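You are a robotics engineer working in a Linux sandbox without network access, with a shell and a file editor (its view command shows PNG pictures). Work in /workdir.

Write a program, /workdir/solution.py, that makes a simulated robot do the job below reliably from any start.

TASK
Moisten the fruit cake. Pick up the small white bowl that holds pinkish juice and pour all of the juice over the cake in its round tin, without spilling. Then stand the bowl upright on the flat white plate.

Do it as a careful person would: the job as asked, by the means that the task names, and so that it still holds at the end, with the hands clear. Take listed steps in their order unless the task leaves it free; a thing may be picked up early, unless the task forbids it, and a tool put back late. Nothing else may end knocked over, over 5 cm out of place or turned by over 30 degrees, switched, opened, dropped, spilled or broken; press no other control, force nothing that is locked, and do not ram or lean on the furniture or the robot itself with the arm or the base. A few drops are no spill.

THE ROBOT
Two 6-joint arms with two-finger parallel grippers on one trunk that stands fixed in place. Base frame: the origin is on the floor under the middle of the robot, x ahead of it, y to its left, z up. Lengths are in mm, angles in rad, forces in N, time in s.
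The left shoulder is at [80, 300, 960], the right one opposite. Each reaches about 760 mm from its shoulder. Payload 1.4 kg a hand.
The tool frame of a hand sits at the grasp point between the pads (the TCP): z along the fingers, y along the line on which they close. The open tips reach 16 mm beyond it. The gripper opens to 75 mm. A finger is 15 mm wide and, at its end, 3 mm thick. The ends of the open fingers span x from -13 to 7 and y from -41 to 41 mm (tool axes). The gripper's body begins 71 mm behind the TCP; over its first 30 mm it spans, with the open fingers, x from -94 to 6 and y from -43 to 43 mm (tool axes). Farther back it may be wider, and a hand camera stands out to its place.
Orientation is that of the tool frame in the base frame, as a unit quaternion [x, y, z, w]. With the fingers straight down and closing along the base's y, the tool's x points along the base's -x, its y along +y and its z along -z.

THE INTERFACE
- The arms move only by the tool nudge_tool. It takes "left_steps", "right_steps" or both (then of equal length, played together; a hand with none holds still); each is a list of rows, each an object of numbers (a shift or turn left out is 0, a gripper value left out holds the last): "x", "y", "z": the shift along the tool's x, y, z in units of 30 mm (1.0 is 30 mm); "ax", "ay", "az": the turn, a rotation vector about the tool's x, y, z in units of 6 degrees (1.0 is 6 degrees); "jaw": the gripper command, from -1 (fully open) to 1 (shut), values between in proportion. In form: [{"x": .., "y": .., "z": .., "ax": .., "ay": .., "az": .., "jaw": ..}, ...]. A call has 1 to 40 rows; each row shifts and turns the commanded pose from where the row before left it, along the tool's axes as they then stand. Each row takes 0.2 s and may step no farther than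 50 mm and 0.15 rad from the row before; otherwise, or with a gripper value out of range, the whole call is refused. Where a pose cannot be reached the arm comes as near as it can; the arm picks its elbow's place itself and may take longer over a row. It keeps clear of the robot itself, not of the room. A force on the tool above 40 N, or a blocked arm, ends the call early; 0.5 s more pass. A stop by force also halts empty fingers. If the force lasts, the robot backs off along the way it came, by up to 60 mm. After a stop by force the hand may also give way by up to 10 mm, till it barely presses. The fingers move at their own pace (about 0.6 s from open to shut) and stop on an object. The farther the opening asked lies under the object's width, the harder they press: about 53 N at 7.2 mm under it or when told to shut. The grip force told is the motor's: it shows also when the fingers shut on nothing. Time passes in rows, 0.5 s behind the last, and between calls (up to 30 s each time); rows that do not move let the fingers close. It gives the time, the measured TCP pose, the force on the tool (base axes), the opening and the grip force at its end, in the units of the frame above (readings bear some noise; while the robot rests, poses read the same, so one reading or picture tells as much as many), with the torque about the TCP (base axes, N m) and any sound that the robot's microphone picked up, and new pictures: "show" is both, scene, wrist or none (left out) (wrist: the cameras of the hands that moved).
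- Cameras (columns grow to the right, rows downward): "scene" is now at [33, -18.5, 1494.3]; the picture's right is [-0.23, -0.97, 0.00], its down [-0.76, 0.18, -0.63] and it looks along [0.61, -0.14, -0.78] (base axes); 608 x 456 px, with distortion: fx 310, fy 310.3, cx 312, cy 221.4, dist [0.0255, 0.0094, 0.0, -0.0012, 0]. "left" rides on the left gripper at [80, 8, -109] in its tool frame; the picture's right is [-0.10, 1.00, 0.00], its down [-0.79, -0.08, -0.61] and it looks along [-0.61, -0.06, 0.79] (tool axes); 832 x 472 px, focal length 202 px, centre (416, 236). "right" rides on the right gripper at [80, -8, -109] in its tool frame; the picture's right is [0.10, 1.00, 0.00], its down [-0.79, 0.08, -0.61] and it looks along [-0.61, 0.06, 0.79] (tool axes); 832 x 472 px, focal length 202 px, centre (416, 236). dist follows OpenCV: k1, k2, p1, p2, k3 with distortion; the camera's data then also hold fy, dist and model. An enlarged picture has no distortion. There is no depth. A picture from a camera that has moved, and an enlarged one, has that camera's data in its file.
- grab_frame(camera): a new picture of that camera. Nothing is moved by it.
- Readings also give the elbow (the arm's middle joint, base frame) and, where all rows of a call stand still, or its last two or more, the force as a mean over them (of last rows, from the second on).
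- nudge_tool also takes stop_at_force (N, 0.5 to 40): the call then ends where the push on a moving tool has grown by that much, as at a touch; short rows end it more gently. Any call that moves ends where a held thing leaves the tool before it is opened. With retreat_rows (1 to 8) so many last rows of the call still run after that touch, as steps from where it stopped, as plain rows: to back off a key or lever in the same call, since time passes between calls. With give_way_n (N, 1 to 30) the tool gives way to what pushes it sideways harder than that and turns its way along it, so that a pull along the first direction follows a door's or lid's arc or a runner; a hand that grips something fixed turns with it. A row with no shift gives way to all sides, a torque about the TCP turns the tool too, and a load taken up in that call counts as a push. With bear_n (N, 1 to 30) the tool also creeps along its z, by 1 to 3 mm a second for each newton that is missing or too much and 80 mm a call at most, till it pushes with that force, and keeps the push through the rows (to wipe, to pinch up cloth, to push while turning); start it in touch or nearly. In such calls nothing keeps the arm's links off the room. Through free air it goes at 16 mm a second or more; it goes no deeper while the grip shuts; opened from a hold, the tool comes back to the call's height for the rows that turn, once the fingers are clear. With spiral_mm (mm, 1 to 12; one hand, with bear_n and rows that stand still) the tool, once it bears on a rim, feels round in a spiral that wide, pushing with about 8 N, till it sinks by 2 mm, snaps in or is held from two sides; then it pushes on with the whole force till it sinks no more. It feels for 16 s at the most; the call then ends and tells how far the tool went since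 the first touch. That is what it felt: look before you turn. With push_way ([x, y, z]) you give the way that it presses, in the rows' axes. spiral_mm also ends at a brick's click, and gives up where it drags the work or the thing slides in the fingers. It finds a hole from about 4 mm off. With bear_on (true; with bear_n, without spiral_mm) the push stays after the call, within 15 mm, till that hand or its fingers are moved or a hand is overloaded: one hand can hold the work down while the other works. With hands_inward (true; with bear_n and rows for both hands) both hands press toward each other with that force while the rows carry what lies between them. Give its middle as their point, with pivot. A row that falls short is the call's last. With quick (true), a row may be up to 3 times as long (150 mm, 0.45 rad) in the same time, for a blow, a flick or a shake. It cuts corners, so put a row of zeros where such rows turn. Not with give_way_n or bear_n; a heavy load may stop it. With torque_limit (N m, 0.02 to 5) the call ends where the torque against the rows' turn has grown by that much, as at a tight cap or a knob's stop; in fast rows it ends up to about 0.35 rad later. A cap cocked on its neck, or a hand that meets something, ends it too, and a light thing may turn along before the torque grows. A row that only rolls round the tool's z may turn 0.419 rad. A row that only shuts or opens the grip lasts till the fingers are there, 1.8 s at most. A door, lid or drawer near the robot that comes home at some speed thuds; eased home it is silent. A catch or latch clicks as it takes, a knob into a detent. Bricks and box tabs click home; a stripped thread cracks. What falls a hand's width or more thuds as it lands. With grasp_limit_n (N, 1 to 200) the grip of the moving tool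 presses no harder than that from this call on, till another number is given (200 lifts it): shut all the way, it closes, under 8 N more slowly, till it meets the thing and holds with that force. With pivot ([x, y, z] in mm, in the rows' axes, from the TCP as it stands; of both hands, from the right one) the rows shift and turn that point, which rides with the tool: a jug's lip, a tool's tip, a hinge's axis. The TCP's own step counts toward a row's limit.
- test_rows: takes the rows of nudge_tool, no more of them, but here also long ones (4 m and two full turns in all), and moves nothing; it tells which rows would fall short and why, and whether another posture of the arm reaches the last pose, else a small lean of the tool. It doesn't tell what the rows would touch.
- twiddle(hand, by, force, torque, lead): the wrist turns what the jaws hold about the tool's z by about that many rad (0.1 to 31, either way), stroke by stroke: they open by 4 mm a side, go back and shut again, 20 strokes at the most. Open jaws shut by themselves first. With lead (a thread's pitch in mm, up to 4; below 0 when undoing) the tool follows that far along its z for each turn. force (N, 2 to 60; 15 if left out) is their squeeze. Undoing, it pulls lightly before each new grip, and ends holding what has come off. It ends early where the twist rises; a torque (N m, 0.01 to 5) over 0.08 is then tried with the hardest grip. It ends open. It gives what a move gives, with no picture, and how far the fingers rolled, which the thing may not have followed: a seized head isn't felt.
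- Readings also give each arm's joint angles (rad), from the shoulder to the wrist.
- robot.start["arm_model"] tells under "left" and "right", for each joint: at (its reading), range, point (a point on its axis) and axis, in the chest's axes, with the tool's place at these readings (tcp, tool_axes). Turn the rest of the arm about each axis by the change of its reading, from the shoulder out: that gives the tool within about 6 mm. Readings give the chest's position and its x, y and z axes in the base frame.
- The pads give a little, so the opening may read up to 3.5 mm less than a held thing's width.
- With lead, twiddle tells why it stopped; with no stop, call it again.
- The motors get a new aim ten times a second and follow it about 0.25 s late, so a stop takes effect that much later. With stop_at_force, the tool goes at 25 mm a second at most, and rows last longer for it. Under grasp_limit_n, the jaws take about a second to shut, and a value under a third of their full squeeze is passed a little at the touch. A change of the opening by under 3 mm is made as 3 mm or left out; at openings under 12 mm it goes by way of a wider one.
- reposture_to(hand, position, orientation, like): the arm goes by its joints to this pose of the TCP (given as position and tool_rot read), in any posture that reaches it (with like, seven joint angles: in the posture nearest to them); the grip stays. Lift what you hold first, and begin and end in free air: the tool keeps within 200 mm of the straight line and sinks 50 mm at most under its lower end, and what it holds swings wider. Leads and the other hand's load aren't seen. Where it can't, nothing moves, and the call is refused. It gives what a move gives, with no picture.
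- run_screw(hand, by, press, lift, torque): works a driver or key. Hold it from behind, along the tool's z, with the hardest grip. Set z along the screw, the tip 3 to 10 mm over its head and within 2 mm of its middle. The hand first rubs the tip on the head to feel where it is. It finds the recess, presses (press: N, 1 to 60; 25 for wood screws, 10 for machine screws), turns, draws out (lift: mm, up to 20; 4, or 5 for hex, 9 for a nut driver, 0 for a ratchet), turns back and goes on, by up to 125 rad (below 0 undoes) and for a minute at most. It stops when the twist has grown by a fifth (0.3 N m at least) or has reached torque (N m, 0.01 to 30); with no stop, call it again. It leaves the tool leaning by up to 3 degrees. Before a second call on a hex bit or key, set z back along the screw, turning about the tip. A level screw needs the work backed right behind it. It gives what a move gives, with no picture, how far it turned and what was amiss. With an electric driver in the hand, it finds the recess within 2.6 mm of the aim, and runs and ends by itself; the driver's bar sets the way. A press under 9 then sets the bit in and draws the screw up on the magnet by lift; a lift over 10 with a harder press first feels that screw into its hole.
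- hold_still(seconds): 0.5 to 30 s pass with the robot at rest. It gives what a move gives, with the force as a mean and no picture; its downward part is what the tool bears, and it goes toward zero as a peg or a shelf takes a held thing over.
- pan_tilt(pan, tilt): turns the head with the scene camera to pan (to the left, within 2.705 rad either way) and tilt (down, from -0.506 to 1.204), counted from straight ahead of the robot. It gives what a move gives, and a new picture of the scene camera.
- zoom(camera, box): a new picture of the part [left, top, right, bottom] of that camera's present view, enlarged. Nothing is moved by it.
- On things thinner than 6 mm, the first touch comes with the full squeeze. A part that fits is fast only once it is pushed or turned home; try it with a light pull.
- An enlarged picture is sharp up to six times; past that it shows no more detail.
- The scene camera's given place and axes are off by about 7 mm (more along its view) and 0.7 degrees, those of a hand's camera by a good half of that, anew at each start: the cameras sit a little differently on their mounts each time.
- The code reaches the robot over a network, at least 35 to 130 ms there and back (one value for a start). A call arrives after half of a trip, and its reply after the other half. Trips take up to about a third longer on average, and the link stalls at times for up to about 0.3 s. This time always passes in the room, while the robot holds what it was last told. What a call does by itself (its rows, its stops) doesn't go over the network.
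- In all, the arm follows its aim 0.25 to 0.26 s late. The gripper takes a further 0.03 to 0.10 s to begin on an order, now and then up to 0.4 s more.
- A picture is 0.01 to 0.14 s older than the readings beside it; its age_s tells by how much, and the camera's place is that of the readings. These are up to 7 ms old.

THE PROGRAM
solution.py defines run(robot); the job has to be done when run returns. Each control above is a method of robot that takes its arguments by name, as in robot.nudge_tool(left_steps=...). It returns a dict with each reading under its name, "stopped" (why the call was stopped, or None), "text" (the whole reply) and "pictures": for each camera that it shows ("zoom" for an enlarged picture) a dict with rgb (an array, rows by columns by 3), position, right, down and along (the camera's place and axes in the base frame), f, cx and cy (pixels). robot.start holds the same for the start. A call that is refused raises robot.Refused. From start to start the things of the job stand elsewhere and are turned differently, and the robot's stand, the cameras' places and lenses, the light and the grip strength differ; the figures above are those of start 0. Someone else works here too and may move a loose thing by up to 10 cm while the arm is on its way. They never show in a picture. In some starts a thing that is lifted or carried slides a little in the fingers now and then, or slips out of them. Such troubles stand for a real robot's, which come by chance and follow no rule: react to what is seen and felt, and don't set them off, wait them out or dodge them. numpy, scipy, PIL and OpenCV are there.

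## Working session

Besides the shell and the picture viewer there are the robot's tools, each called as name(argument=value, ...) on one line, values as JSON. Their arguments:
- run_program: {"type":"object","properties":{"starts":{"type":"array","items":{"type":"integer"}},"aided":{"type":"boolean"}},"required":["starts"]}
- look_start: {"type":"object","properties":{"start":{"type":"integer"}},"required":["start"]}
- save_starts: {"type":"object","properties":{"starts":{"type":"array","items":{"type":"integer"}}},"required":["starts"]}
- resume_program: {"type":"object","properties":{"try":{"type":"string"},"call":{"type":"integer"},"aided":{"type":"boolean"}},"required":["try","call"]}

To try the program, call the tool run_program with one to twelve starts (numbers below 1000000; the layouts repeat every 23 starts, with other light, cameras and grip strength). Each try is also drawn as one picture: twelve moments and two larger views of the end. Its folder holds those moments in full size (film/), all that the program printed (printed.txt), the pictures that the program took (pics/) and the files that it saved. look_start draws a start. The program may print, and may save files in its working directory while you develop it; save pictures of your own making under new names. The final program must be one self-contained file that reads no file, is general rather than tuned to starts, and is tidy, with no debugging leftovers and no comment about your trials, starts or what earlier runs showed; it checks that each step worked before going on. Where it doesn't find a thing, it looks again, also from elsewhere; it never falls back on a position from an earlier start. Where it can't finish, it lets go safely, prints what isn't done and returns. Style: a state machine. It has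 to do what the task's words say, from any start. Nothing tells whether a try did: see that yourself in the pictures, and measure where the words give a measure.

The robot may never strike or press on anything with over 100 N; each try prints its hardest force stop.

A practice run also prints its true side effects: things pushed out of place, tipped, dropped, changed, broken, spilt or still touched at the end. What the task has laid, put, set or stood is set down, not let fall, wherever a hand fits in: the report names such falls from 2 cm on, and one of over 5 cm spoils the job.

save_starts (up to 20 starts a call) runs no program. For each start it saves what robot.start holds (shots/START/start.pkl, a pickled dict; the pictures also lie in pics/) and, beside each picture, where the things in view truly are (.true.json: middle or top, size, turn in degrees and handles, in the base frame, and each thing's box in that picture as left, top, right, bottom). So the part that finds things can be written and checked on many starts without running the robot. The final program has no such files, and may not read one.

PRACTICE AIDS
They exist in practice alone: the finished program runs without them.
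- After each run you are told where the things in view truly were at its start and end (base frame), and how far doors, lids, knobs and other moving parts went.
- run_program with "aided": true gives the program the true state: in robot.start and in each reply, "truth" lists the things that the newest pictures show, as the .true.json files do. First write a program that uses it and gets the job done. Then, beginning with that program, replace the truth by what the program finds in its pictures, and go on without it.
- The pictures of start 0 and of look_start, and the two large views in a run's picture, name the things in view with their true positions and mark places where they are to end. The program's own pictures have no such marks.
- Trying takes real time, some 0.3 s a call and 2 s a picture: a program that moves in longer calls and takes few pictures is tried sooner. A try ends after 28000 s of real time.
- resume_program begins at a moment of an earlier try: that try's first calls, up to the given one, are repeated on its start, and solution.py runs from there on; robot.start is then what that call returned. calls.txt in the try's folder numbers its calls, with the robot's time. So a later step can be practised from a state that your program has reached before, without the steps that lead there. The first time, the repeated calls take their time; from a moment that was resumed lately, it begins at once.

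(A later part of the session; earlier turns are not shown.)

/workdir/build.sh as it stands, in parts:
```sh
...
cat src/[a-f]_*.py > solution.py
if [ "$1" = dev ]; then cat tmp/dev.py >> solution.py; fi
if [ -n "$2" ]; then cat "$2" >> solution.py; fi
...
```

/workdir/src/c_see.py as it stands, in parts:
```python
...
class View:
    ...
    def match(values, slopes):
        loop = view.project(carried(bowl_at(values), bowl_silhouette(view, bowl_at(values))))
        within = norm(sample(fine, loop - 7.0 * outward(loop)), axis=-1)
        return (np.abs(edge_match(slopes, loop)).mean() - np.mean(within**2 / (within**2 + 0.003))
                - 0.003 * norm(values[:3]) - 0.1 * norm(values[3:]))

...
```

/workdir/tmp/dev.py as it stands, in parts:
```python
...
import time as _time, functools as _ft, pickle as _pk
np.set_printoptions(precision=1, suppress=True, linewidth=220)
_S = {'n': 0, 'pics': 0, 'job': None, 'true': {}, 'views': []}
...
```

run_program(starts=[0,1,2,3,4,5], aided=true)

```text
start 0: the program ran to its end; ended at 118 s after 55 calls; force stops 0; side effects: none; picture: runs/009_start0/film.png
truly, at the start (base frame, mm): small bowl middle [483.0, -22.0, 925.0], turned -94.0 degrees; cake tin middle [567.0, -279.0, 937.0], turned -58.0 degrees; plate top [427.0, 159.0, 906.0], turned 174.0 degrees; teaspoon middle [430.0, 399.0, 906.0], turned -90.0 degrees; side plate middle [427.0, 159.0, 910.0], turned 174.0 degrees; top drawer middle [532.0, 400.0, 779.0], slid to 0.0 (shut 0.0, open 475.0); fruit cake middle [568.0, -278.0, 930.0]; pastry brush middle [662.0, 105.0, 906.0], turned 4.0 degrees
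truly, at the end (base frame, mm): small bowl middle [432.0, 166.0, 931.0], turned -77.0 degrees; cake tin middle [567.0, -279.0, 937.0], turned -58.0 degrees; plate top [427.0, 159.0, 906.0], turned 174.0 degrees; teaspoon middle [430.0, 399.0, 906.0], turned -90.0 degrees
truly, parts that move: top drawer slides from 0 (shut) to 475 (open) mm: 0 at the start, 0 to 0 on the way, 0 at the end; second drawer slides from 0 (shut) to 475 (open) mm: 0 at the start, 0 to 0 on the way, 0 at the end
0.9] bias [ 0.2 -0.3  0.4 -1.9  0.2  0.8] spare 106 w 5.2 F 5  
        TRUE bowl [428. 161. 939.] tilt 0 | est [427.8 171.9 940.6] tilt 0
    #45 r  2r t=98.6 at [449.6 128.3 950.6] cmderr [-1.4 -4.4 -4.9] dq [-0.1  0.2 -0.8  2.5 -0.3 -0.8] bias [ 0.2 -0.3  0.4 -1.9  0.2  0.8] spare 107 w 5.2 F 1  
        TRUE bowl [427. 160. 935.] tilt 0 | est [427.5 171.  936.1] tilt 0
    #46 r  2r t=99.6 at [449.8 128.3 946.7] cmderr [-1.2 -4.4 -4.9] dq [-0.1  0.2 -0.6  2.3 -0.2 -0.8] bias [ 0.2 -0.3  0.4 -1.9  0.2  0.8] spare 109 w 5.2 F 1  
        TRUE bowl [427. 161. 931.] tilt 0 | est [427.7 171.1 932.2] tilt 0
    #47 r  2r t=100.5 at [451.1 129.7 946.4] cmderr [ 0.  -3.1 -1.2] dq [-0.1  0.  -0.7  1.8 -0.3 -0.8] bias [ 0.2 -0.3  0.4 -1.9  0.2  0.8] spare 111 w 5.2 F 3  
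        TRUE bowl [429. 162. 931.] tilt 1 | est [429.2 172.7 932.2] tilt 1
    #48 r  2r t=101.5 at [452.3 130.6 946.6] cmderr [ 1.1 -2.4  2.9] dq [-0.2 -0.2 -0.7  1.4 -0.1 -0.9] bias [ 0.2 -0.3  0.4 -1.9  0.2  0.8] spare 112 w 5.2 F 2  
        TRUE bowl [430. 164. 931.] tilt 2 | est [430.4 173.6 932.6] tilt 1
    #49 r  2r t=102.5 at [453.1 131.7 946.5] cmderr [ 1.8 -1.4  6.7] dq [-0.1 -0.5 -0.7  0.9 -0.2 -0.7] bias [ 0.2 -0.3  0.4 -1.9  0.2  0.8] spare 114 w 5.2 F 3  
        TRUE bowl [431. 165. 932.] tilt 2 | est [431.4 174.9 932.7] tilt 2
== let_go
    #50 r  6r t=104.6 at [453.1 132.5 946.6] cmderr [ 1.7 -0.6  6.8] dq [-0.1 -0.5 -0.6  0.6 -0.1 -0.8] bias [ 0.2 -0.3  0.4 -1.9  0.2  0.8] spare 114 w 44.3 F 3  
        TRUE bowl [432. 166. 931.] tilt 0 
    #51 r 12r t=107.6 at [ 441.6  121.5 1010.4] cmderr [  2.2  -0.3 -13. ] dq [-0.1  1.2  0.2 -0.1 -0.2 -0.4] bias [ 0.2 -0.3  0.4 -1.9  0.2  0.8] spare 101 w 44.3 F 3  
== survey
    #52 r  7r t=109.5 at [ 433.4  111.8 1047.6] cmderr [  2.    1.5 -12.3] dq [-0.   1.1  0.5 -0.5 -0.  -0.1] bias [0. 0. 0. 0. 0. 0.] spare 86 w 44.3 F 3  
    #53 r 23r t=114.7 at [ 274.6 -571.1 1154.5] cmderr [3.6 1.9 4.1] dq [ 1.   0.2 -0.7  0.1 -0.6  0.2] bias [0. 0. 0. 0. 0. 0.] spare 185 w 75.1 F 5  
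    #54 pan_tilt {'pan': 0.0, 'tilt': 0.85} t=115.7
      seek_ring: R118 [ 576.2 -273.7  967.8] off [-7.8 10.3 -7.2] tilt [ 0.1 -0.2] sup 1.00 (0.2s)
      find_plate: [426.1 163.5 920. ] (0.6s)
    #55 zoom {'camera': 'scene', 'box': [177, 207, 301, 300]} t=None
      seek_ring: R52 [436.1 171.1 947.5] off [10.   7.6 -6. ] tilt [ 0.9 -0.5] sup 1.00 (0.3s)
      juice_share: 0.000 wall 1.00 (0.0s)
Done: the juice is on the cake and the bowl stands on the plate.

start 1: the program ran to its end; ended at 125 s after 57 calls; force stops 0; side effects: none; picture: runs/009_start1/film.png
truly, at the start (base frame, mm): small bowl middle [687.0, -17.0, 925.0], turned -28.0 degrees; cake tin middle [536.0, -279.0, 937.0], turned 84.0 degrees; plate top [448.0, 59.0, 906.0], turned 105.0 degrees; teaspoon middle [480.0, 399.0, 906.0], turned -90.0 degrees; fruit cake middle [535.0, -279.0, 930.0]; side plate middle [448.0, 59.0, 910.0], turned 105.0 degrees; top drawer middle [582.0, 400.0, 779.0], slid to 0.0 (shut 0.0, open 475.0); right middle cupboard door middle [384.0, -349.0, 511.0], turned to 0.0 degrees (shut 0.0, open 108.0); second drawer middle [582.0, 400.0, 635.0], slid to 0.0 (shut 0.0, open 475.0)
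truly, at the end (base frame, mm): small bowl middle [450.0, 60.0, 931.0], turned -8.0 degrees; cake tin middle [536.0, -279.0, 937.0], turned 84.0 degrees; plate top [448.0, 59.0, 906.0], turned 105.0 degrees; teaspoon middle [480.0, 399.0, 906.0], turned -90.0 degrees; fruit cake middle [535.0, -279.0, 930.0]
truly, parts that move: top drawer slides from 0 (shut) to 475 (open) mm: 0 at the start, 0 to 0 on the way, 0 at the end; right middle cupboard door turns from 0 (shut) to 108 (open) degrees: 0 at the start, 0 to 0 on the way, 0 at the end; second drawer slides from 0 (shut) to 475 (open) mm: 0 at the start, 0 to 0 on the way, 0 at the end
0.5] bias [-0.1  0.4 -0.1 -1.9 -0.1 -0.8] spare 161 w 5.5 F 3  
        TRUE bowl [446.  54. 940.] tilt 3 | est [449.5  60.8 937.8] tilt 0
    #47 r  2r t=106.6 at [405.7  81.9 946.6] cmderr [-5.  -2.6 -4.4] dq [ 0.1 -0.3  0.2  1.5  0.2  0.5] bias [-0.1  0.4 -0.1 -1.9 -0.1 -0.8] spare 163 w 5.5 F 2  
        TRUE bowl [446.  55. 936.] tilt 3 | est [449.7  61.6 933.7] tilt 0
    #48 r  2r t=107.6 at [405.4  81.4 942.6] cmderr [-5.2 -3.1 -4.4] dq [ 0.1 -0.3  0.2  1.7  0.3  0.5] bias [-0.1  0.4 -0.1 -1.9 -0.1 -0.8] spare 165 w 5.5 F 2  
        TRUE bowl [446.  54. 932.] tilt 3 | est [449.4  61.1 929.7] tilt 0
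    #49 r  2r t=108.5 at [406.4  83.3 942.5] cmderr [-4.3 -1.2 -0.6] dq [ 0.2 -0.4 -0.2  1.6  0.3  0.5] bias [-0.1  0.4 -0.1 -1.9 -0.1 -0.8] spare 166 w 5.5 F 2  
        TRUE bowl [447.  56. 932.] tilt 2 | est [450.5  63.1 929.6] tilt 1
    #50 r  2r t=109.5 at [407.4  84.5 942. ] cmderr [-3.5 -0.2  2.9] dq [ 0.2 -0.7 -0.1  1.   0.2  0.6] bias [-0.1  0.4 -0.1 -1.9 -0.1 -0.8] spare 168 w 5.5 F 1  
        TRUE bowl [449.  57. 932.] tilt 2 | est [451.5  64.4 929.3] tilt 1
    #51 r  2r t=110.5 at [409.2  86.6 941.6] cmderr [-1.9  1.7  6.5] dq [ 0.2 -0.7 -0.4  0.7  0.3  0.4] bias [-0.1  0.4 -0.1 -1.9 -0.1 -0.8] spare 168 w 5.5 F 2  
        TRUE bowl [451.  59. 932.] tilt 2 | est [453.4  66.7 929.2] tilt 2
== let_go
    #52 r  6r t=112.6 at [409.6  86.1 941.5] cmderr [-1.5  1.2  6.3] dq [ 0.1 -0.7 -0.2  0.4  0.1  0.4] bias [-0.1  0.4 -0.1 -1.9 -0.1 -0.8] spare 169 w 44.4 F 3  
        TRUE bowl [450.  60. 931.] tilt 0 
    #53 r 12r t=115.6 at [ 400.9   73.3 1006.5] cmderr [-1.2  0.3 -8.8] dq [ 0.   0.5  0.8 -0.5  0.2  0.2] bias [-0.1  0.4 -0.1 -1.9 -0.1 -0.8] spare 151 w 44.4 F 3  
== survey
    #54 r  7r t=117.6 at [ 390.5   61.6 1052. ] cmderr [ 0.6  0.3 -8. ] dq [-0.   0.5  0.8 -0.6  0.1 -0.1] bias [0. 0. 0. 0. 0. 0.] spare 130 w 44.4 F 6  
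    #55 r 22r t=122.5 at [ 275.9 -566.4 1147.1] cmderr [-0.6 -0.4  3.4] dq [-0.3 -0.  -0.5  0.1  0.4 -0.3] bias [0. 0. 0. 0. 0. 0.] spare 186 w 75.1 F 4  
    #56 pan_tilt {'pan': 0.0, 'tilt': 0.85} t=123.6
      seek_ring: R118 [ 538.4 -273.9  970.3] off [-9.6 10.1 -4.7] tilt [-0.4 -0.4] sup 1.00 (0.2s)
      find_plate: [444.2  69.3 920. ] (0.6s)
    #57 zoom {'camera': 'scene', 'box': [247, 203, 337, 270]} t=None
      seek_ring: R52 [444.7  68.6 957.9] off [ 0.5 -0.7  4.4] tilt [ 0.6 -0.6] sup 1.00 (0.3s)
      juice_share: 0.000 wall 1.00 (0.0s)
Done: the juice is on the cake and the bowl stands on the plate.

start 2: the program ran to its end; ended at 130 s after 56 calls; force stops 0; side effects: none; picture: runs/009_start2/film.png
truly, at the start (base frame, mm): small bowl middle [659.0, 58.0, 925.0], turned -179.0 degrees; cake tin middle [447.0, -200.0, 937.0], turned -97.0 degrees; plate top [454.0, 231.0, 906.0], turned 111.0 degrees; side plate middle [454.0, 231.0, 910.0], turned 111.0 degrees; fruit cake middle [448.0, -200.0, 930.0]; teaspoon middle [480.0, 499.0, 906.0], turned -90.0 degrees; top drawer middle [582.0, 500.0, 779.0], slid to 0.0 (shut 0.0, open 475.0); right middle cupboard door middle [384.0, -249.0, 511.0], turned to 0.0 degrees (shut 0.0, open 108.0); pastry brush middle [712.0, 205.0, 906.0], turned 4.0 degrees; left middle cupboard door middle [384.0, 49.0, 511.0], turned to 0.0 degrees (shut 0.0, open 108.0); right cupboard drawer middle [582.0, -700.0, 779.0], slid to 0.0 (shut 0.0, open 475.0)
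truly, at the end (base frame, mm): small bowl middle [459.0, 226.0, 931.0], turned 178.0 degrees; cake tin middle [447.0, -200.0, 937.0], turned -97.0 degrees; plate top [454.0, 231.0, 906.0], turned 111.0 degrees; teaspoon middle [480.0, 499.0, 906.0], turned -90.0 degrees
truly, parts that move: top drawer slides from 0 (shut) to 475 (open) mm: 0 at the start, 0 to 0 on the way, 0 at the end; right middle cupboard door turns from 0 (shut) to 108 (open) degrees: 0 at the start, 0 to 0 on the way, 0 at the end; left middle cupboard door turns from 0 (shut) to 108 (open) degrees: 0 at the start, 0 to 0 on the way, 0 at the end; right cupboard drawer slides from 0 (shut) to 475 (open) mm: 0 at the start, 0 to 0 on the way, 0 at the end
6 -0.5] bias [-0.3  0.2  0.  -2.2  0.5  0.2] spare 264 w 5.5 F 1  
        TRUE bowl [451. 229. 942.] tilt 2 | est [452.6 233.9 942.1] tilt 0
    #46 l  4r t=110.1 at [425.3 193.8 952.3] cmderr [-5.7  2.4 -4.8] dq [ 0.4 -0.3 -0.   2.2 -0.6 -0.3] bias [-0.3  0.2  0.  -2.2  0.5  0.2] spare 266 w 5.5 F 0  
        TRUE bowl [452. 229. 938.] tilt 2 | est [453.1 233.4 939.1] tilt 0
    #47 l  4r t=111.5 at [425.2 193.  947.7] cmderr [-5.8  1.6 -5.4] dq [ 0.2 -0.2  0.2  1.8 -0.5 -0.4] bias [-0.3  0.2  0.  -2.2  0.5  0.2] spare 270 w 5.5 F 2  
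        TRUE bowl [452. 228. 934.] tilt 2 | est [453.  232.5 934.5] tilt 0
    #48 l  4r t=112.9 at [425.5 192.8 945.1] cmderr [-5.5  1.4 -4. ] dq [ 0.2 -0.3 -0.   2.  -0.5 -0.5] bias [-0.3  0.2  0.  -2.2  0.5  0.2] spare 271 w 5.5 F 2  
        TRUE bowl [452. 228. 932.] tilt 2 | est [453.4 232.3 931.9] tilt 0
    #49 l  4r t=114.3 at [428.2 192.2 944.5] cmderr [-2.8  0.8 -0.5] dq [ 0.1 -0.3 -0.3  1.5 -0.3 -0.4] bias [-0.3  0.2  0.  -2.2  0.5  0.2] spare 273 w 5.5 F 1  
        TRUE bowl [455. 227. 932.] tilt 2 | est [456.2 231.7 931.7] tilt 1
    #50 l  4r t=115.7 at [430.8 191.7 944. ] cmderr [-0.2  0.2  3. ] dq [ 0.1 -0.4 -0.4  0.9 -0.1 -0.1] bias [-0.3  0.2  0.  -2.2  0.5  0.2] spare 275 w 5.5 F 4  
        TRUE bowl [458. 227. 932.] tilt 2 | est [459.  231.2 931.7] tilt 2
== let_go
    #51 l  6r t=117.6 at [430.9 192.  943.8] cmderr [-0.1  0.5  2.8] dq [ 0.1 -0.4 -0.4  0.8 -0.1 -0.2] bias [-0.3  0.2  0.  -2.2  0.5  0.2] spare 275 w 44.4 F 3  
        TRUE bowl [459. 226. 931.] tilt 0 
    #52 l 14r t=121.0 at [ 416.2  197.7 1013. ] cmderr [-1.   0.9 -6.5] dq [ 0.2  0.3  0.7 -0.4 -0.3 -0.2] bias [-0.3  0.2  0.  -2.2  0.5  0.2] spare 243 w 44.4 F 3  
== survey
    #53 l  7r t=123.0 at [ 401.8  202.6 1055. ] cmderr [-0.9  1.  -5.1] dq [ 0.1  0.1  0.6 -0.1 -0.1  0.1] bias [0. 0. 0. 0. 0. 0.] spare 214 w 44.4 F 4  
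    #54 l 15r t=126.7 at [ 264.8  562.  1154.8] cmderr [-0.4  1.6 -4.4] dq [0.1 0.3 0.3 0.  0.  0.4] bias [0. 0. 0. 0. 0. 0.] spare 188 w 75.0 F 1  
    #55 pan_tilt {'pan': 0.0, 'tilt': 0.85} t=127.8
      seek_ring: R118 [ 451.1 -200.8  966.9] off [-12.9  -0.8  -8.1] tilt [-0.3 -0.5] sup 1.00 (0.2s)
      find_plate: [453.7 230.7 920. ] (0.6s)
    #56 zoom {'camera': 'scene', 'box': [138, 193, 262, 286]} t=None
      seek_ring: R52 [462.8 226.8 948.8] off [ 9.  -3.9 -4.7] tilt [ 0.4 -0.9] sup 1.00 (0.3s)
      juice_share: 0.000 wall 1.00 (0.0s)
Done: the juice is on the cake and the bowl stands on the plate.

start 3: the program ran to its end; ended at 131 s after 61 calls; force stops 0; side effects: none; picture: runs/009_start3/film.png
truly, at the start (base frame, mm): small bowl middle [461.0, -9.0, 925.0], turned 162.0 degrees; cake tin middle [408.0, -244.0, 937.0], turned -91.0 degrees; plate top [403.0, 191.0, 906.0], turned -96.0 degrees; side plate middle [403.0, 191.0, 910.0], turned -96.0 degrees; teaspoon middle [430.0, 399.0, 906.0], turned -90.0 degrees; fruit cake middle [409.0, -244.0, 930.0]; top drawer middle [532.0, 400.0, 779.0], slid to 0.0 (shut 0.0, open 475.0); pastry brush middle [662.0, 105.0, 906.0], turned 4.0 degrees
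truly, at the end (base frame, mm): small bowl middle [412.0, 201.0, 931.0], turned -167.0 degrees; cake tin middle [408.0, -244.0, 937.0], turned -91.0 degrees; plate top [403.0, 191.0, 906.0], turned -96.0 degrees; teaspoon middle [430.0, 399.0, 906.0], turned -90.0 degrees; fruit cake middle [409.0, -244.0, 930.0]
truly, parts that move: top drawer slides from 0 (shut) to 475 (open) mm: 0 at the start, 0 to 0 on the way, 0 at the end; left middle cupboard door turns from 0 (shut) to 108 (open) degrees: 0 at the start, 0 to 0 on the way, 0 at the end; second drawer slides from 0 (shut) to 475 (open) mm: 0 at the start, 0 to 0 on the way, 0 at the end
 0.7  0.4  0.1] bias [-0.1 -1.3 -0.7 -0.9 -0.6 -0.2] spare 45 w 2.4 F 7  
        TRUE bowl [408. 197. 934.] tilt 8 | est [406.5 192.  942.2] tilt 2
    #51 r  2r t=111.8 at [359.7 207.3 969. ] cmderr [-2.5  0.3 -4.9] dq [ 0.1  0.7 -0.7  1.   0.5  0.1] bias [-0.1 -1.3 -0.7 -0.9 -0.6 -0.2] spare 46 w 2.3 F 10  
        TRUE bowl [408. 198. 933.] tilt 7 | est [407.1 192.4 942. ] tilt 2
    #52 r  2r t=112.8 at [361.1 208.8 967.9] cmderr [-1.2  1.7 -2. ] dq [ 0.1  0.6 -0.8  0.6  0.4  0.2] bias [-0.1 -1.3 -0.7 -0.9 -0.6 -0.2] spare 47 w 2.3 F 7  
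        TRUE bowl [410. 200. 933.] tilt 7 | est [408.6 194.1 941.1] tilt 2
    #53 r  2r t=113.7 at [361.6 209.5 967. ] cmderr [-0.8  2.3  1.1] dq [ 0.1  0.2 -0.5  0.1  0.3  0.1] bias [-0.1 -1.3 -0.7 -0.9 -0.6 -0.2] spare 50 w 2.3 F 8  
        TRUE bowl [411. 200. 933.] tilt 6 | est [409.3 195.  940.4] tilt 3
    #54 r  2r t=114.7 at [362.7 210.6 966.3] cmderr [0.3 3.2 4.4] dq [ 0.1  0.1 -0.8 -0.   0.2  0.2] bias [-0.1 -1.3 -0.7 -0.9 -0.6 -0.2] spare 51 w 2.3 F 7  
        TRUE bowl [412. 202. 933.] tilt 5 | est [410.5 196.2 939.7] tilt 4
    #55 r  2r t=115.7 at [363.4 211.7 965.6] cmderr [0.8 4.2 7.7] dq [ 0.1 -0.1 -0.7 -0.5 -0.   0.1] bias [-0.1 -1.3 -0.7 -0.9 -0.6 -0.2] spare 52 w 2.4 F 6  
        TRUE bowl [413. 203. 932.] tilt 5 | est [411.3 197.5 939.3] tilt 4
== let_go
    #56 r  6r t=117.6 at [361.2 207.8 956.4] cmderr [-1.3  0.3 -1.5] dq [ 0.1 -0.1  0.6 -0.5  0.1  0.1] bias [-0.1 -1.3 -0.7 -0.9 -0.6 -0.2] spare 55 w 44.4 F 1  
        TRUE bowl [412. 201. 931.] tilt 0 
    #57 r 13r t=120.8 at [ 354.8  191.8 1036.1] cmderr [  1.2   0.7 -10. ] dq [-0.2  1.  -0.1  0.2  0.4  0. ] bias [-0.1 -1.3 -0.7 -0.9 -0.6 -0.2] spare 38 w 44.4 F 5  
== survey
    #58 r  4r t=122.2 at [ 352.   186.7 1054.7] cmderr [ 0.9  1.  -5.4] dq [-0.   0.5  0.3 -0.3  0.  -0. ] bias [0. 0. 0. 0. 0. 0.] spare 31 w 44.4 F 2  
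    #59 r 26r t=128.2 at [ 271.8 -559.1 1164.9] cmderr [0.3 0.7 2.4] dq [ 0.3  0.4 -1.1  1.1 -0.2 -0.4] bias [0. 0. 0. 0. 0. 0.] spare 183 w 75.0 F 2  
    #60 pan_tilt {'pan': 0.0, 'tilt': 0.85} t=129.2
      seek_ring: R118 [ 414.2 -246.4  962.7] off [ -1.8   1.6 -12.3] tilt [ 0.7 -0.2] sup 1.00 (0.2s)
      find_plate: [404.6 190.3 920. ] (0.6s)
    #61 zoom {'camera': 'scene', 'box': [183, 218, 287, 296]} t=None
      seek_ring: R52 [420.  201.9 945.6] off [15.4 11.6 -7.9] tilt [ 1.2 -0.8] sup 1.00 (0.4s)
      juice_share: 0.000 wall 1.00 (0.0s)
Done: the juice is on the cake and the bowl stands on the plate.

start 4: the program ran to its end; ended at 116 s after 53 calls; force stops 0; side effects: none; picture: runs/009_start4/film.png
truly, at the start (base frame, mm): small bowl middle [530.0, -30.0, 925.0], turned -90.0 degrees; cake tin middle [533.0, -265.0, 937.0], turned -53.0 degrees; plate top [421.0, 162.0, 906.0], turned -78.0 degrees; teaspoon middle [430.0, 399.0, 906.0], turned -90.0 degrees; side plate middle [421.0, 162.0, 910.0], turned -78.0 degrees; top drawer middle [532.0, 400.0, 779.0], slid to 0.0 (shut 0.0, open 475.0); fruit cake middle [533.0, -264.0, 930.0]; pastry brush middle [662.0, 105.0, 906.0], turned 4.0 degrees
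truly, at the end (base frame, mm): small bowl middle [425.0, 164.0, 931.0], turned -66.0 degrees; cake tin middle [533.0, -265.0, 937.0], turned -53.0 degrees; plate top [421.0, 162.0, 906.0], turned -78.0 degrees; teaspoon middle [430.0, 399.0, 906.0], turned -90.0 degrees; fruit cake middle [533.0, -264.0, 930.0]
truly, parts that move: top drawer slides from 0 (shut) to 475 (open) mm: 0 at the start, 0 to 0 on the way, 0 at the end; second drawer slides from 0 (shut) to 475 (open) mm: 0 at the start, 0 to 0 on the way, 0 at the end
7 -5.6] dq [-0.1 -0.3  0.5  1.3  0.4 -0.1] bias [ 0.   0.3 -0.2 -1.6 -0.3 -0.1] spare 111 w 5.2 F 2  
        TRUE bowl [423. 161. 941.] tilt 1 | est [410.7 190.4 942. ] tilt 0
    #43 r  2r t=97.3 at [365.6 198.9 953.2] cmderr [-2.4 -4.2 -4.8] dq [-0.  -0.2  0.3  1.4  0.2 -0.1] bias [ 0.   0.3 -0.2 -1.6 -0.3 -0.1] spare 113 w 5.2 F 1  
        TRUE bowl [423. 161. 938.] tilt 1 | est [410.8 190.8 938.8] tilt 0
    #44 r  2r t=98.3 at [366.1 198.4 948.3] cmderr [-1.9 -4.7 -5.6] dq [-0.1 -0.2  0.3  1.4  0.3 -0.2] bias [ 0.   0.3 -0.2 -1.6 -0.3 -0.1] spare 115 w 5.2 F 3  
        TRUE bowl [423. 161. 933.] tilt 1 | est [411.3 190.3 933.9] tilt 0
    #45 r  2r t=99.2 at [365.6 198.7 946. ] cmderr [-2.4 -4.5 -4. ] dq [-0.1 -0.4  0.4  1.4  0.4 -0.2] bias [ 0.   0.3 -0.2 -1.6 -0.3 -0.1] spare 116 w 5.2 F 1  
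        TRUE bowl [423. 161. 931.] tilt 1 | est [410.8 190.7 931.6] tilt 0
    #46 r  2r t=100.2 at [366.3 199.9 945.9] cmderr [-1.8 -3.5 -0.2] dq [-0.1 -0.5  0.1  1.3  0.3 -0.1] bias [ 0.   0.3 -0.2 -1.6 -0.3 -0.1] spare 117 w 5.2 F 2  
        TRUE bowl [424. 162. 931.] tilt 1 | est [411.6 192.  931.6] tilt 1
    #47 r  2r t=101.1 at [367.8 201.5 945.7] cmderr [-0.5 -2.2  3.4] dq [-0.1 -0.6 -0.1  0.9  0.2 -0.1] bias [ 0.   0.3 -0.2 -1.6 -0.3 -0.1] spare 118 w 5.2 F 3  
        TRUE bowl [425. 164. 931.] tilt 1 | est [413.2 193.7 931.6] tilt 1
== let_go
    #48 r  6r t=103.1 at [367.8 201.5 945.7] cmderr [-0.5 -2.2  3.4] dq [-0.1 -0.6 -0.1  0.9  0.2 -0.1] bias [ 0.   0.3 -0.2 -1.6 -0.3 -0.1] spare 118 w 44.1 F 4  
    #49 r 12r t=106.0 at [ 361.3  188.  1007.9] cmderr [  0.6   0.3 -13. ] dq [-0.1  0.8  1.1 -0.9  0.2  0. ] bias [ 0.   0.3 -0.2 -1.6 -0.3 -0.1] spare 104 w 44.1 F 2  
== survey
    #50 r  7r t=108.0 at [ 354.4  175.4 1046.8] cmderr [  1.5   1.2 -13. ] dq [-0.1  0.9  1.  -0.8 -0.  -0. ] bias [0. 0. 0. 0. 0. 0.] spare 88 w 44.1 F 2  
    #51 r 25r t=113.5 at [ 289.8 -571.1 1137.1] cmderr [ 1.9  0.6 -0.1] dq [ 0.3  0.   0.1 -0.3  0.1 -0.3] bias [0. 0. 0. 0. 0. 0.] spare 188 w 74.9 F 3  
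    #52 pan_tilt {'pan': 0.0, 'tilt': 0.85} t=114.6
      seek_ring: R118 [ 534.2 -249.5  973.9] off [-13.8  10.5  -1.1] tilt [-0.6  0.2] sup 1.00 (0.2s)
      find_plate: [418.1 178.5 920. ] (0.5s)
    #53 zoom {'camera': 'scene', 'box': [194, 210, 302, 291]} t=None
      seek_ring: R52 [424.6 181.  950.8] off [ 6.6  2.5 -2.7] tilt [ 0.2 -0.3] sup 0.98 (0.3s)
      juice_share: 0.000 wall 1.00 (0.0s)
Done: the juice is on the cake and the bowl stands on the plate.

start 5: the program ran to its end; ended at 137 s after 57 calls; force stops 0; side effects: none; picture: runs/009_start5/film.png
truly, at the start (base frame, mm): small bowl middle [634.0, 24.0, 925.0], turned -92.0 degrees; cake tin middle [699.0, -240.0, 937.0], turned 146.0 degrees; plate top [482.0, 248.0, 906.0], turned -177.0 degrees; side plate middle [482.0, 248.0, 910.0], turned -177.0 degrees; teaspoon middle [480.0, 449.0, 906.0], turned -90.0 degrees; top drawer middle [582.0, 450.0, 779.0], slid to 0.0 (shut 0.0, open 475.0); right middle cupboard door middle [384.0, -299.0, 511.0], turned to 0.0 degrees (shut 0.0, open 108.0); fruit cake middle [699.0, -241.0, 930.0]; second drawer middle [582.0, 450.0, 635.0], slid to 0.0 (shut 0.0, open 475.0); pastry brush middle [712.0, 155.0, 906.0], turned 4.0 degrees
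truly, at the end (base frame, mm): small bowl middle [490.0, 260.0, 931.0], turned -34.0 degrees; cake tin middle [699.0, -240.0, 937.0], turned 146.0 degrees; teaspoon middle [480.0, 449.0, 906.0], turned -90.0 degrees
truly, parts that move: top drawer slides from 0 (shut) to 475 (open) mm: 0 at the start, 0 to 0 on the way, 0 at the end; right middle cupboard door turns from 0 (shut) to 108 (open) degrees: 0 at the start, 0 to 0 on the way, 0 at the end; second drawer slides from 0 (shut) to 475 (open) mm: 0 at the start, 0 to 0 on the way, 0 at the end
1.7 -0.1  0.9] bias [-0.1 -0.   0.3 -2.2 -0.1 -1.1] spare 18 w 4.5 F 9  
        TRUE bowl [481. 251. 939.] tilt 2 | est [480.1 262.7 939.6] tilt 0
    #47 r  4r t=113.7 at [432.2 254.1 955.1] cmderr [-5.3 -2.5 -5.9] dq [ 0.2  0.5 -1.2  2.7  0.   1. ] bias [-0.1 -0.   0.3 -2.2 -0.1 -1.1] spare 18 w 4.5 F 5  
        TRUE bowl [481. 251. 937.] tilt 2 | est [480.1 262.6 937.8] tilt 0
    #48 r  4r t=115.1 at [433.  253.7 949.6] cmderr [-4.5 -2.9 -7.4] dq [ 0.1  0.6 -0.9  2.4 -0.   0.9] bias [-0.1 -0.   0.3 -2.2 -0.1 -1.1] spare 20 w 4.5 F 4  
        TRUE bowl [482. 251. 931.] tilt 2 | est [480.9 262.2 932.4] tilt 0
    #49 r  4r t=116.5 at [435.5 256.4 949.3] cmderr [-2.2 -0.2 -3.8] dq [ 0.1  0.8 -1.4  1.7 -0.   0.8] bias [-0.1 -0.   0.3 -2.2 -0.1 -1.1] spare 20 w 4.5 F 5  
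        TRUE bowl [485. 254. 932.] tilt 2 | est [483.6 265.2 932.7] tilt 1
    #50 r  4r t=118.0 at [437.1 259.  949.3] cmderr [-0.6  2.2  0.1] dq [ 0.1  1.  -2.1  1.4 -0.   0.7] bias [-0.1 -0.   0.3 -2.2 -0.1 -1.1] spare 21 w 4.5 F 7  
        TRUE bowl [487. 256. 932.] tilt 3 | est [485.3 268.  933.3] tilt 2
    #51 r  4r t=119.4 at [438.3 261.4 948.9] cmderr [0.4 4.4 3.7] dq [ 0.2  0.6 -1.4 -0.1 -0.   0.5] bias [-0.1 -0.   0.3 -2.2 -0.1 -1.1] spare 23 w 4.5 F 8  
        TRUE bowl [489. 259. 932.] tilt 4 | est [486.7 270.8 933.8] tilt 3
== let_go
    #52 r  6r t=122.3 at [437.5 261.7 948.7] cmderr [-0.4  4.7  3.5] dq [ 0.3  0.5 -1.2 -0.2 -0.1  0.5] bias [-0.1 -0.   0.3 -2.2 -0.1 -1.1] spare 23 w 43.8 F 1  
        TRUE bowl [490. 260. 931.] tilt 0 
    #53 r 12r t=125.3 at [ 435.6  249.5 1013.1] cmderr [ -0.8   4.1 -11.2] dq [ 0.4  1.7 -1.2  0.4 -0.5  0.6] bias [-0.1 -0.   0.3 -2.2 -0.1 -1.1] spare 13 w 43.8 F 2  
== survey
    #54 r  8r t=127.6 at [ 427.6  239.6 1066. ] cmderr [-0.2  1.5  5.9] dq [ 0.1  0.4 -1.6  0.3  0.1  0. ] bias [0. 0. 0. 0. 0. 0.] spare 2 w 43.8 F 2  
    #55 r 28r t=133.8 at [ 278.3 -564.9 1150.5] cmderr [2.  1.1 0.2] dq [ 0.6  0.4 -0.7  0.7 -0.3 -0.4] bias [0. 0. 0. 0. 0. 0.] spare 185 w 74.5 F 6  
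    #56 pan_tilt {'pan': 0.0, 'tilt': 0.85} t=134.9
      seek_ring: R118 [ 712.2 -230.9  963.1] off [-15.8   5.1 -11.9] tilt [-0.1 -0.4] sup 0.99 (0.2s)
      find_plate: [481.1 260.1 920. ] (0.5s)
    #57 zoom {'camera': 'scene', 'box': [158, 190, 263, 269]} t=None
      seek_ring: R52 [492.5 272.  949.9] off [11.4 11.9 -3.6] tilt [ 0.5 -0.5] sup 0.84 (0.4s)
      juice_share: 0.000 wall 1.00 (0.0s)
Done: the juice is on the cake and the bowl stands on the plate.
```

```bash
cd /workdir && python3 - <<'E'
s=open('tmp/dev.py').read()
s=s.replace("np.set_printoptions(","""import builtins as _b
_log = open('log.txt', 'w')
def print(*a):
    _b.print(*a, file=_log, flush=True)
    if str(a[0]).startswith(('Trouble', 'Not done', 'Done')): _b.print(*a)
np.set_printoptions(""",1)
open('tmp/dev.py','w').write(s)
E
cat > tmp/lg.sh <<'E'
#!/bin/sh
# lg.sh run [from] [to] : compact log
f=/workdir/runs/$1/log.txt; [ -f $f ] || f=/workdir/runs/$1/printed.txt
python3 - "$f" "${2:-0}" "${3:-9999}" <<'P'
import sys,re
n=0;out=[]
for l in open(sys.argv[1]):
    m=re.match(r'\s+#(\d+)',l)
    if m: n=int(m.group(1))
    if not int(sys.argv[2])<=n<=int(sys.argv[3]): continue
    l=re.sub(r' dq \[.*?\] bias \[.*?\]','',l.rstrip()); l=re.sub(r' cmderr \[.*?\]','',l); l=re.sub(r' \(\d+\.\ds\)','',l)
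    l=re.sub(r'\s+',' ',l).replace('[ ','[').replace('. ',' ').replace('.]',']').replace('TRUE bowl','T')
    if l.startswith(' T [') and out: out[-1]+=' ||'+l
    else: out.append(l)
print('\n'.join(out))
P
E
chmod +x tmp/lg.sh; tmp/lg.sh 009_start3 7 52
```

```text
 #7 pan_tilt {'pan': 0.0, 'tilt': 0.85} t=13.2
 seek_ring: R118 [406.9 -239.4 962.4] off [-9.1 8.6 -12.6] tilt [0.6 -0.2] sup 1.00
 find_plate: [397.1 197.5 920 ]
 #8 zoom {'camera': 'scene', 'box': [263, 204, 362, 278]} t=None
 seek_ring: R52 [458.9 -3 939.1] off [11.5 -1.1 -14.7] tilt [0.6 -0.3] sup 1.00
 juice_share: 0.410 wall 1.00
== approach
 best_plan: right finger -1.0 lean 46 skew 0 yaw 140 pours True cost 0.84
 #9 r 20r t=20.5 at [355.1 -11.4 1052.1] spare 143 w 44.0 F 8
 #10 r 1r t=21.3 at [354.5 -10.9 1052 ] spare 143 w 44.0 F 4
 seek_ring: R52 [460.1 -10.1 940.9] off [7.5 -7.1 -6.6] tilt [2.5 -0.4] sup 1.00
 error [-0.5 3.3 -4 ] [1.8 -1.3 -1.3]
 best_plan: right finger -1.0 lean 50 skew 0 yaw 140 pours True cost 0.83
== take
 #11 r 9r t=24.1 at [401 7.7 1003.1] spare 154 w 44.0 F 2
 #12 r 2r t=25.0 at [403.1 7.7 998.5] spare 156 w 44.0 F 2
 #13 r 1r t=25.8 at [403.1 7.7 998.5] spare 156 w 44.0 F 2
 seek_ring: R52 [462.1 -10 946.1] off [2 0.1 -1.4] tilt [0.2 -0.3] sup 1.00
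 error [-1.4 3.3 -4.7] [2 -1.2 -1.6]
 #14 r 10r t=28.7 at [424.3 21.2 940.1] spare 167 w 44.0 F 3
 #15 r 2r t=29.6 at [425.7 21.7 936.6] spare 167 w 44.0 F 1
 #16 r 6r t=31.8 at [428.5 21.6 939.1] spare 167 w 5.4 F 3 || T [465 -5 925] tilt 2 | est [465.8 -9.7 926.2] tilt 1
 #17 r 1r t=32.6 at [428.6 21.6 939.1] spare 167 w 5.4 F 3 || T [465 -5 925] tilt 2 | est [465.8 -9.6 926.1] tilt 1
 fit_held_bowl: slide [3.8 -0.4 -7.2] [-0.6 -1 0 ] sup 0.84
== lift
 #18 r 7r t=35.2 at [423.5 16.4 944.2] spare 154 w 5.0 F 5 || T [460 -9 926] tilt 5 | est [460.3 -15 930.5] tilt 3
 #19 r 6r t=36.9 at [427.7 21.1 964.4] spare 148 w 5.0 F 4 || T [465 -4 946] tilt 3 | est [464.6 -10.2 950.6] tilt 1
 #20 r 8r t=39.1 at [429.2 20.9 1034.5] spare 109 w 3.8 F 4 || T [474 -5 1008] tilt 1 | est [466.1 -10.4 1020.9] tilt 1
 #21 r 1r t=39.9 at [429.2 20.9 1034.7] spare 109 w 3.8 F 4 || T [474 -5 1008] tilt 1 | est [466.1 -10.4 1021.1] tilt 1
 fit_held_bowl: slide [-4.6 -2.8 -14.6] [-0.2 0.4 0.4] sup 0.91
Trouble in lift: the bowl did not come up
== recover
== lift
 #22 r 6r t=42.3 at [429 19.6 1049.2] spare 99 w 3.8 F 5 || T [473 -5 1022] tilt 2 | est [472.6 -6.6 1022.5] tilt 0
 #23 r 1r t=43.0 at [429 19.6 1049.3] spare 99 w 3.8 F 5 || T [473 -5 1022] tilt 2 | est [472.6 -6.6 1022.6] tilt 0
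 fit_held_bowl: slide [-4 -2.5 -14.9] [-0.2 -0.3 -0.2] sup 0.92
== carry_to_cake
 #24 r 24r t=49.1 at [424.7 -134.4 1058 ] spare 92 w 3.8 F 6 || T [416 -182 1027] tilt 6 | est [420.8 -184 1029.3] tilt 3
 #25 r 4r t=50.5 at [425.3 -139.5 1056.4] spare 90 w 3.8 F 2 || T [415 -188 1027] tilt 4 | est [420.3 -189.9 1029.4] tilt 1
 #26 r 1r t=51.3 at [425.3 -139.5 1056.4] spare 90 w 3.8 F 3 || T [415 -188 1027] tilt 4 | est [420.3 -189.9 1029.4] tilt 1
 fit_held_bowl: slide [-4.3 -2.5 -14.7] [-0.2 -0.1 -0.4] sup 0.94
 seek_ring: R118 [425.1 -250.7 961.7] off [-19.6 42.2 -13.3] tilt [-1.9 -1.3] sup 0.91
== pour
 #27 r 4r t=53.7 at [443.3 -152.4 1055.6] spare 86 w 3.8 F 8 || T [432 -202 1027] tilt 3 | est [437.6 -203.2 1029.3] tilt 1
 #28 r 33r t=60.8 at [431.8 -200.1 1090.2] spare 178 w 3.7 F 3 || T [433 -207 1032] tilt 56 | est [435.6 -210.8 1033.9] tilt 53
 #29 r 33r t=68.0 at [418.5 -274.9 1105.3] spare 289 w 3.7 F 1 || T [433 -237 1062] tilt 102 | est [435.7 -244.5 1059.8] tilt 99
 #30 hold_still {'seconds': 2.5} t=71.1 || T [433 -237 1062] tilt 102 | est [435.7 -244.5 1059.8] tilt 99
 #31 r 1r t=71.8 at [418.5 -275 1105 ] spare 289 w 3.7 F 1 || T [433 -237 1062] tilt 102 | est [435.7 -244.6 1059.5] tilt 99
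 fit_held_bowl: slide [-5.3 -2.6 -15.7] [0.1 0.2 0.3] sup 0.91
 #32 r 26r t=78.3 at [445 -153.1 1055.8] spare 87 w 2.9 F 6 || T [433 -204 1025] tilt 5 | est [439.3 -203.5 1028.9] tilt 1
== inspect
 #33 pan_tilt {'pan': 0.0, 'tilt': 0.85} t=79.4 || T [433 -204 1025] tilt 5 | est [439.3 -203.5 1028.9] tilt 1
 best_showing: [439.1 -293.6 1063.9] tilt 18
 #34 r 24r t=84.8 at [390 -281.4 1045.8] spare 219 w 2.4 F 5 || T [444 -315 1031] tilt 13 | est [440.6 -305.6 1033.8] tilt 16
 #35 r 4r t=86.2 at [391.7 -276.6 1049 ] spare 219 w 2.4 F 2 || T [447 -309 1035] tilt 14 | est [443.4 -298.9 1037.8] tilt 17
 #36 zoom {'camera': 'scene', 'box': [379, 176, 493, 262]} t=None || T [447 -309 1035] tilt 14 | est [443.4 -298.9 1037.8] tilt 17
 seek_ring: R52 [443.9 -304.5 1055 ] off [5.8 -9.7 -4.8] tilt [-5.5 10.3] sup 0.62
 juice_share: 0.018 wall 0.47
== carry_to_plate
 #37 r 21r t=91.5 at [319.1 133.5 1056 ] spare 88 w 2.4 F 9 || T [372 131 1020] tilt 4 | est [370 129.3 1029.9] tilt 0
 #38 r 1r t=92.2 at [319.1 133.5 1056.1] spare 88 w 2.4 F 8 || T [372 131 1020] tilt 4 | est [370 129.2 1030 ] tilt 1
 fit_held_bowl: slide [-12.2 -4 -6.5] [-1.7 7.7 0.3] sup 0.68
 seek_ring: R98 [401.6 189 923.4] off [-2.9 -1.4 3.4] tilt [-0.3 -1.3] sup 1.00
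 error [-2.1 3.9 -1.2] [1.7 0.1 -1.9]
== set_down
 #39 r 12r t=96.2 at [344.9 189.8 1058.9] spare 16 w 2.4 F 13 || T [395 181 1022] tilt 9 | est [392.2 175.3 1031.5] tilt 1
 #40 r 8r t=98.4 at [355.2 206.1 1002.5] spare 28 w 2.4 F 1 || T [403 198 964] tilt 9 | est [402.3 191.3 975 ] tilt 1
 #41 r 2r t=99.4 at [354.5 204.9 1000.2] spare 29 w 2.4 F 6 || T [403 196 963] tilt 10 | est [401.5 189.7 972.8] tilt 0
 #42 r 1r t=100.1 at [354.6 205 1000.2] spare 28 w 2.4 F 6 || T [403 196 963] tilt 10 | est [401.6 189.8 972.8] tilt 0
 fit_held_bowl: slide [-9.9 -2.7 -6.3] [-1.4 9.6 -1.2] sup 0.81
 seek_ring: R98 [403.9 188.6 921.5] off [2.2 -0.4 1.5] tilt [-0.1 -0.1] sup 0.94
 error [-1.3 4.2 -0 ] [1.7 0.2 -1.8]
 #43 r 6r t=102.9 at [355.3 205.1 973.6] spare 37 w 2.4 F 2 || T [403 195 937] tilt 10 | est [402.1 189.4 946.1] tilt 1
 #44 r 2r t=103.8 at [357.3 205.4 971.6] spare 39 w 2.4 F 9 || T [405 196 935] tilt 10 | est [404.1 189.8 944.1] tilt 0
 #45 r 2r t=104.8 at [357.2 203.1 974.4] spare 40 w 2.4 F 3 || T [405 193 938] tilt 10 | est [404.1 187.5 947 ] tilt 0
 #46 r 2r t=105.8 at [356.8 204 978.1] spare 39 w 2.4 F 6 || T [405 194 941] tilt 10 | est [403.7 188.5 950.7] tilt 0
 #47 r 6r t=107.5 at [357.3 203 972.7] spare 40 w 2.4 F 5 || T [405 193 936] tilt 10 | est [404.1 187.4 945.2] tilt 0
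 #48 r 4r t=108.9 at [357.9 204.2 970.4] spare 42 w 2.4 F 6 || T [406 194 934] tilt 9 | est [404.8 188.7 943 ] tilt 0
 #49 r 2r t=109.9 at [358.7 205.3 970.1] spare 43 w 2.4 F 7 || T [407 196 934] tilt 9 | est [405.8 190 942.9] tilt 1
 #50 r 2r t=110.8 at [359.2 207 969.2] spare 45 w 2.4 F 7 || T [408 197 934] tilt 8 | est [406.5 192 942.2] tilt 2
 #51 r 2r t=111.8 at [359.7 207.3 969 ] spare 46 w 2.3 F 10 || T [408 198 933] tilt 7 | est [407.1 192.4 942 ] tilt 2
 #52 r 2r t=112.8 at [361.1 208.8 967.9] spare 47 w 2.3 F 7 || T [410 200 933] tilt 7 | est [408.6 194.1 941.1] tilt 2
```

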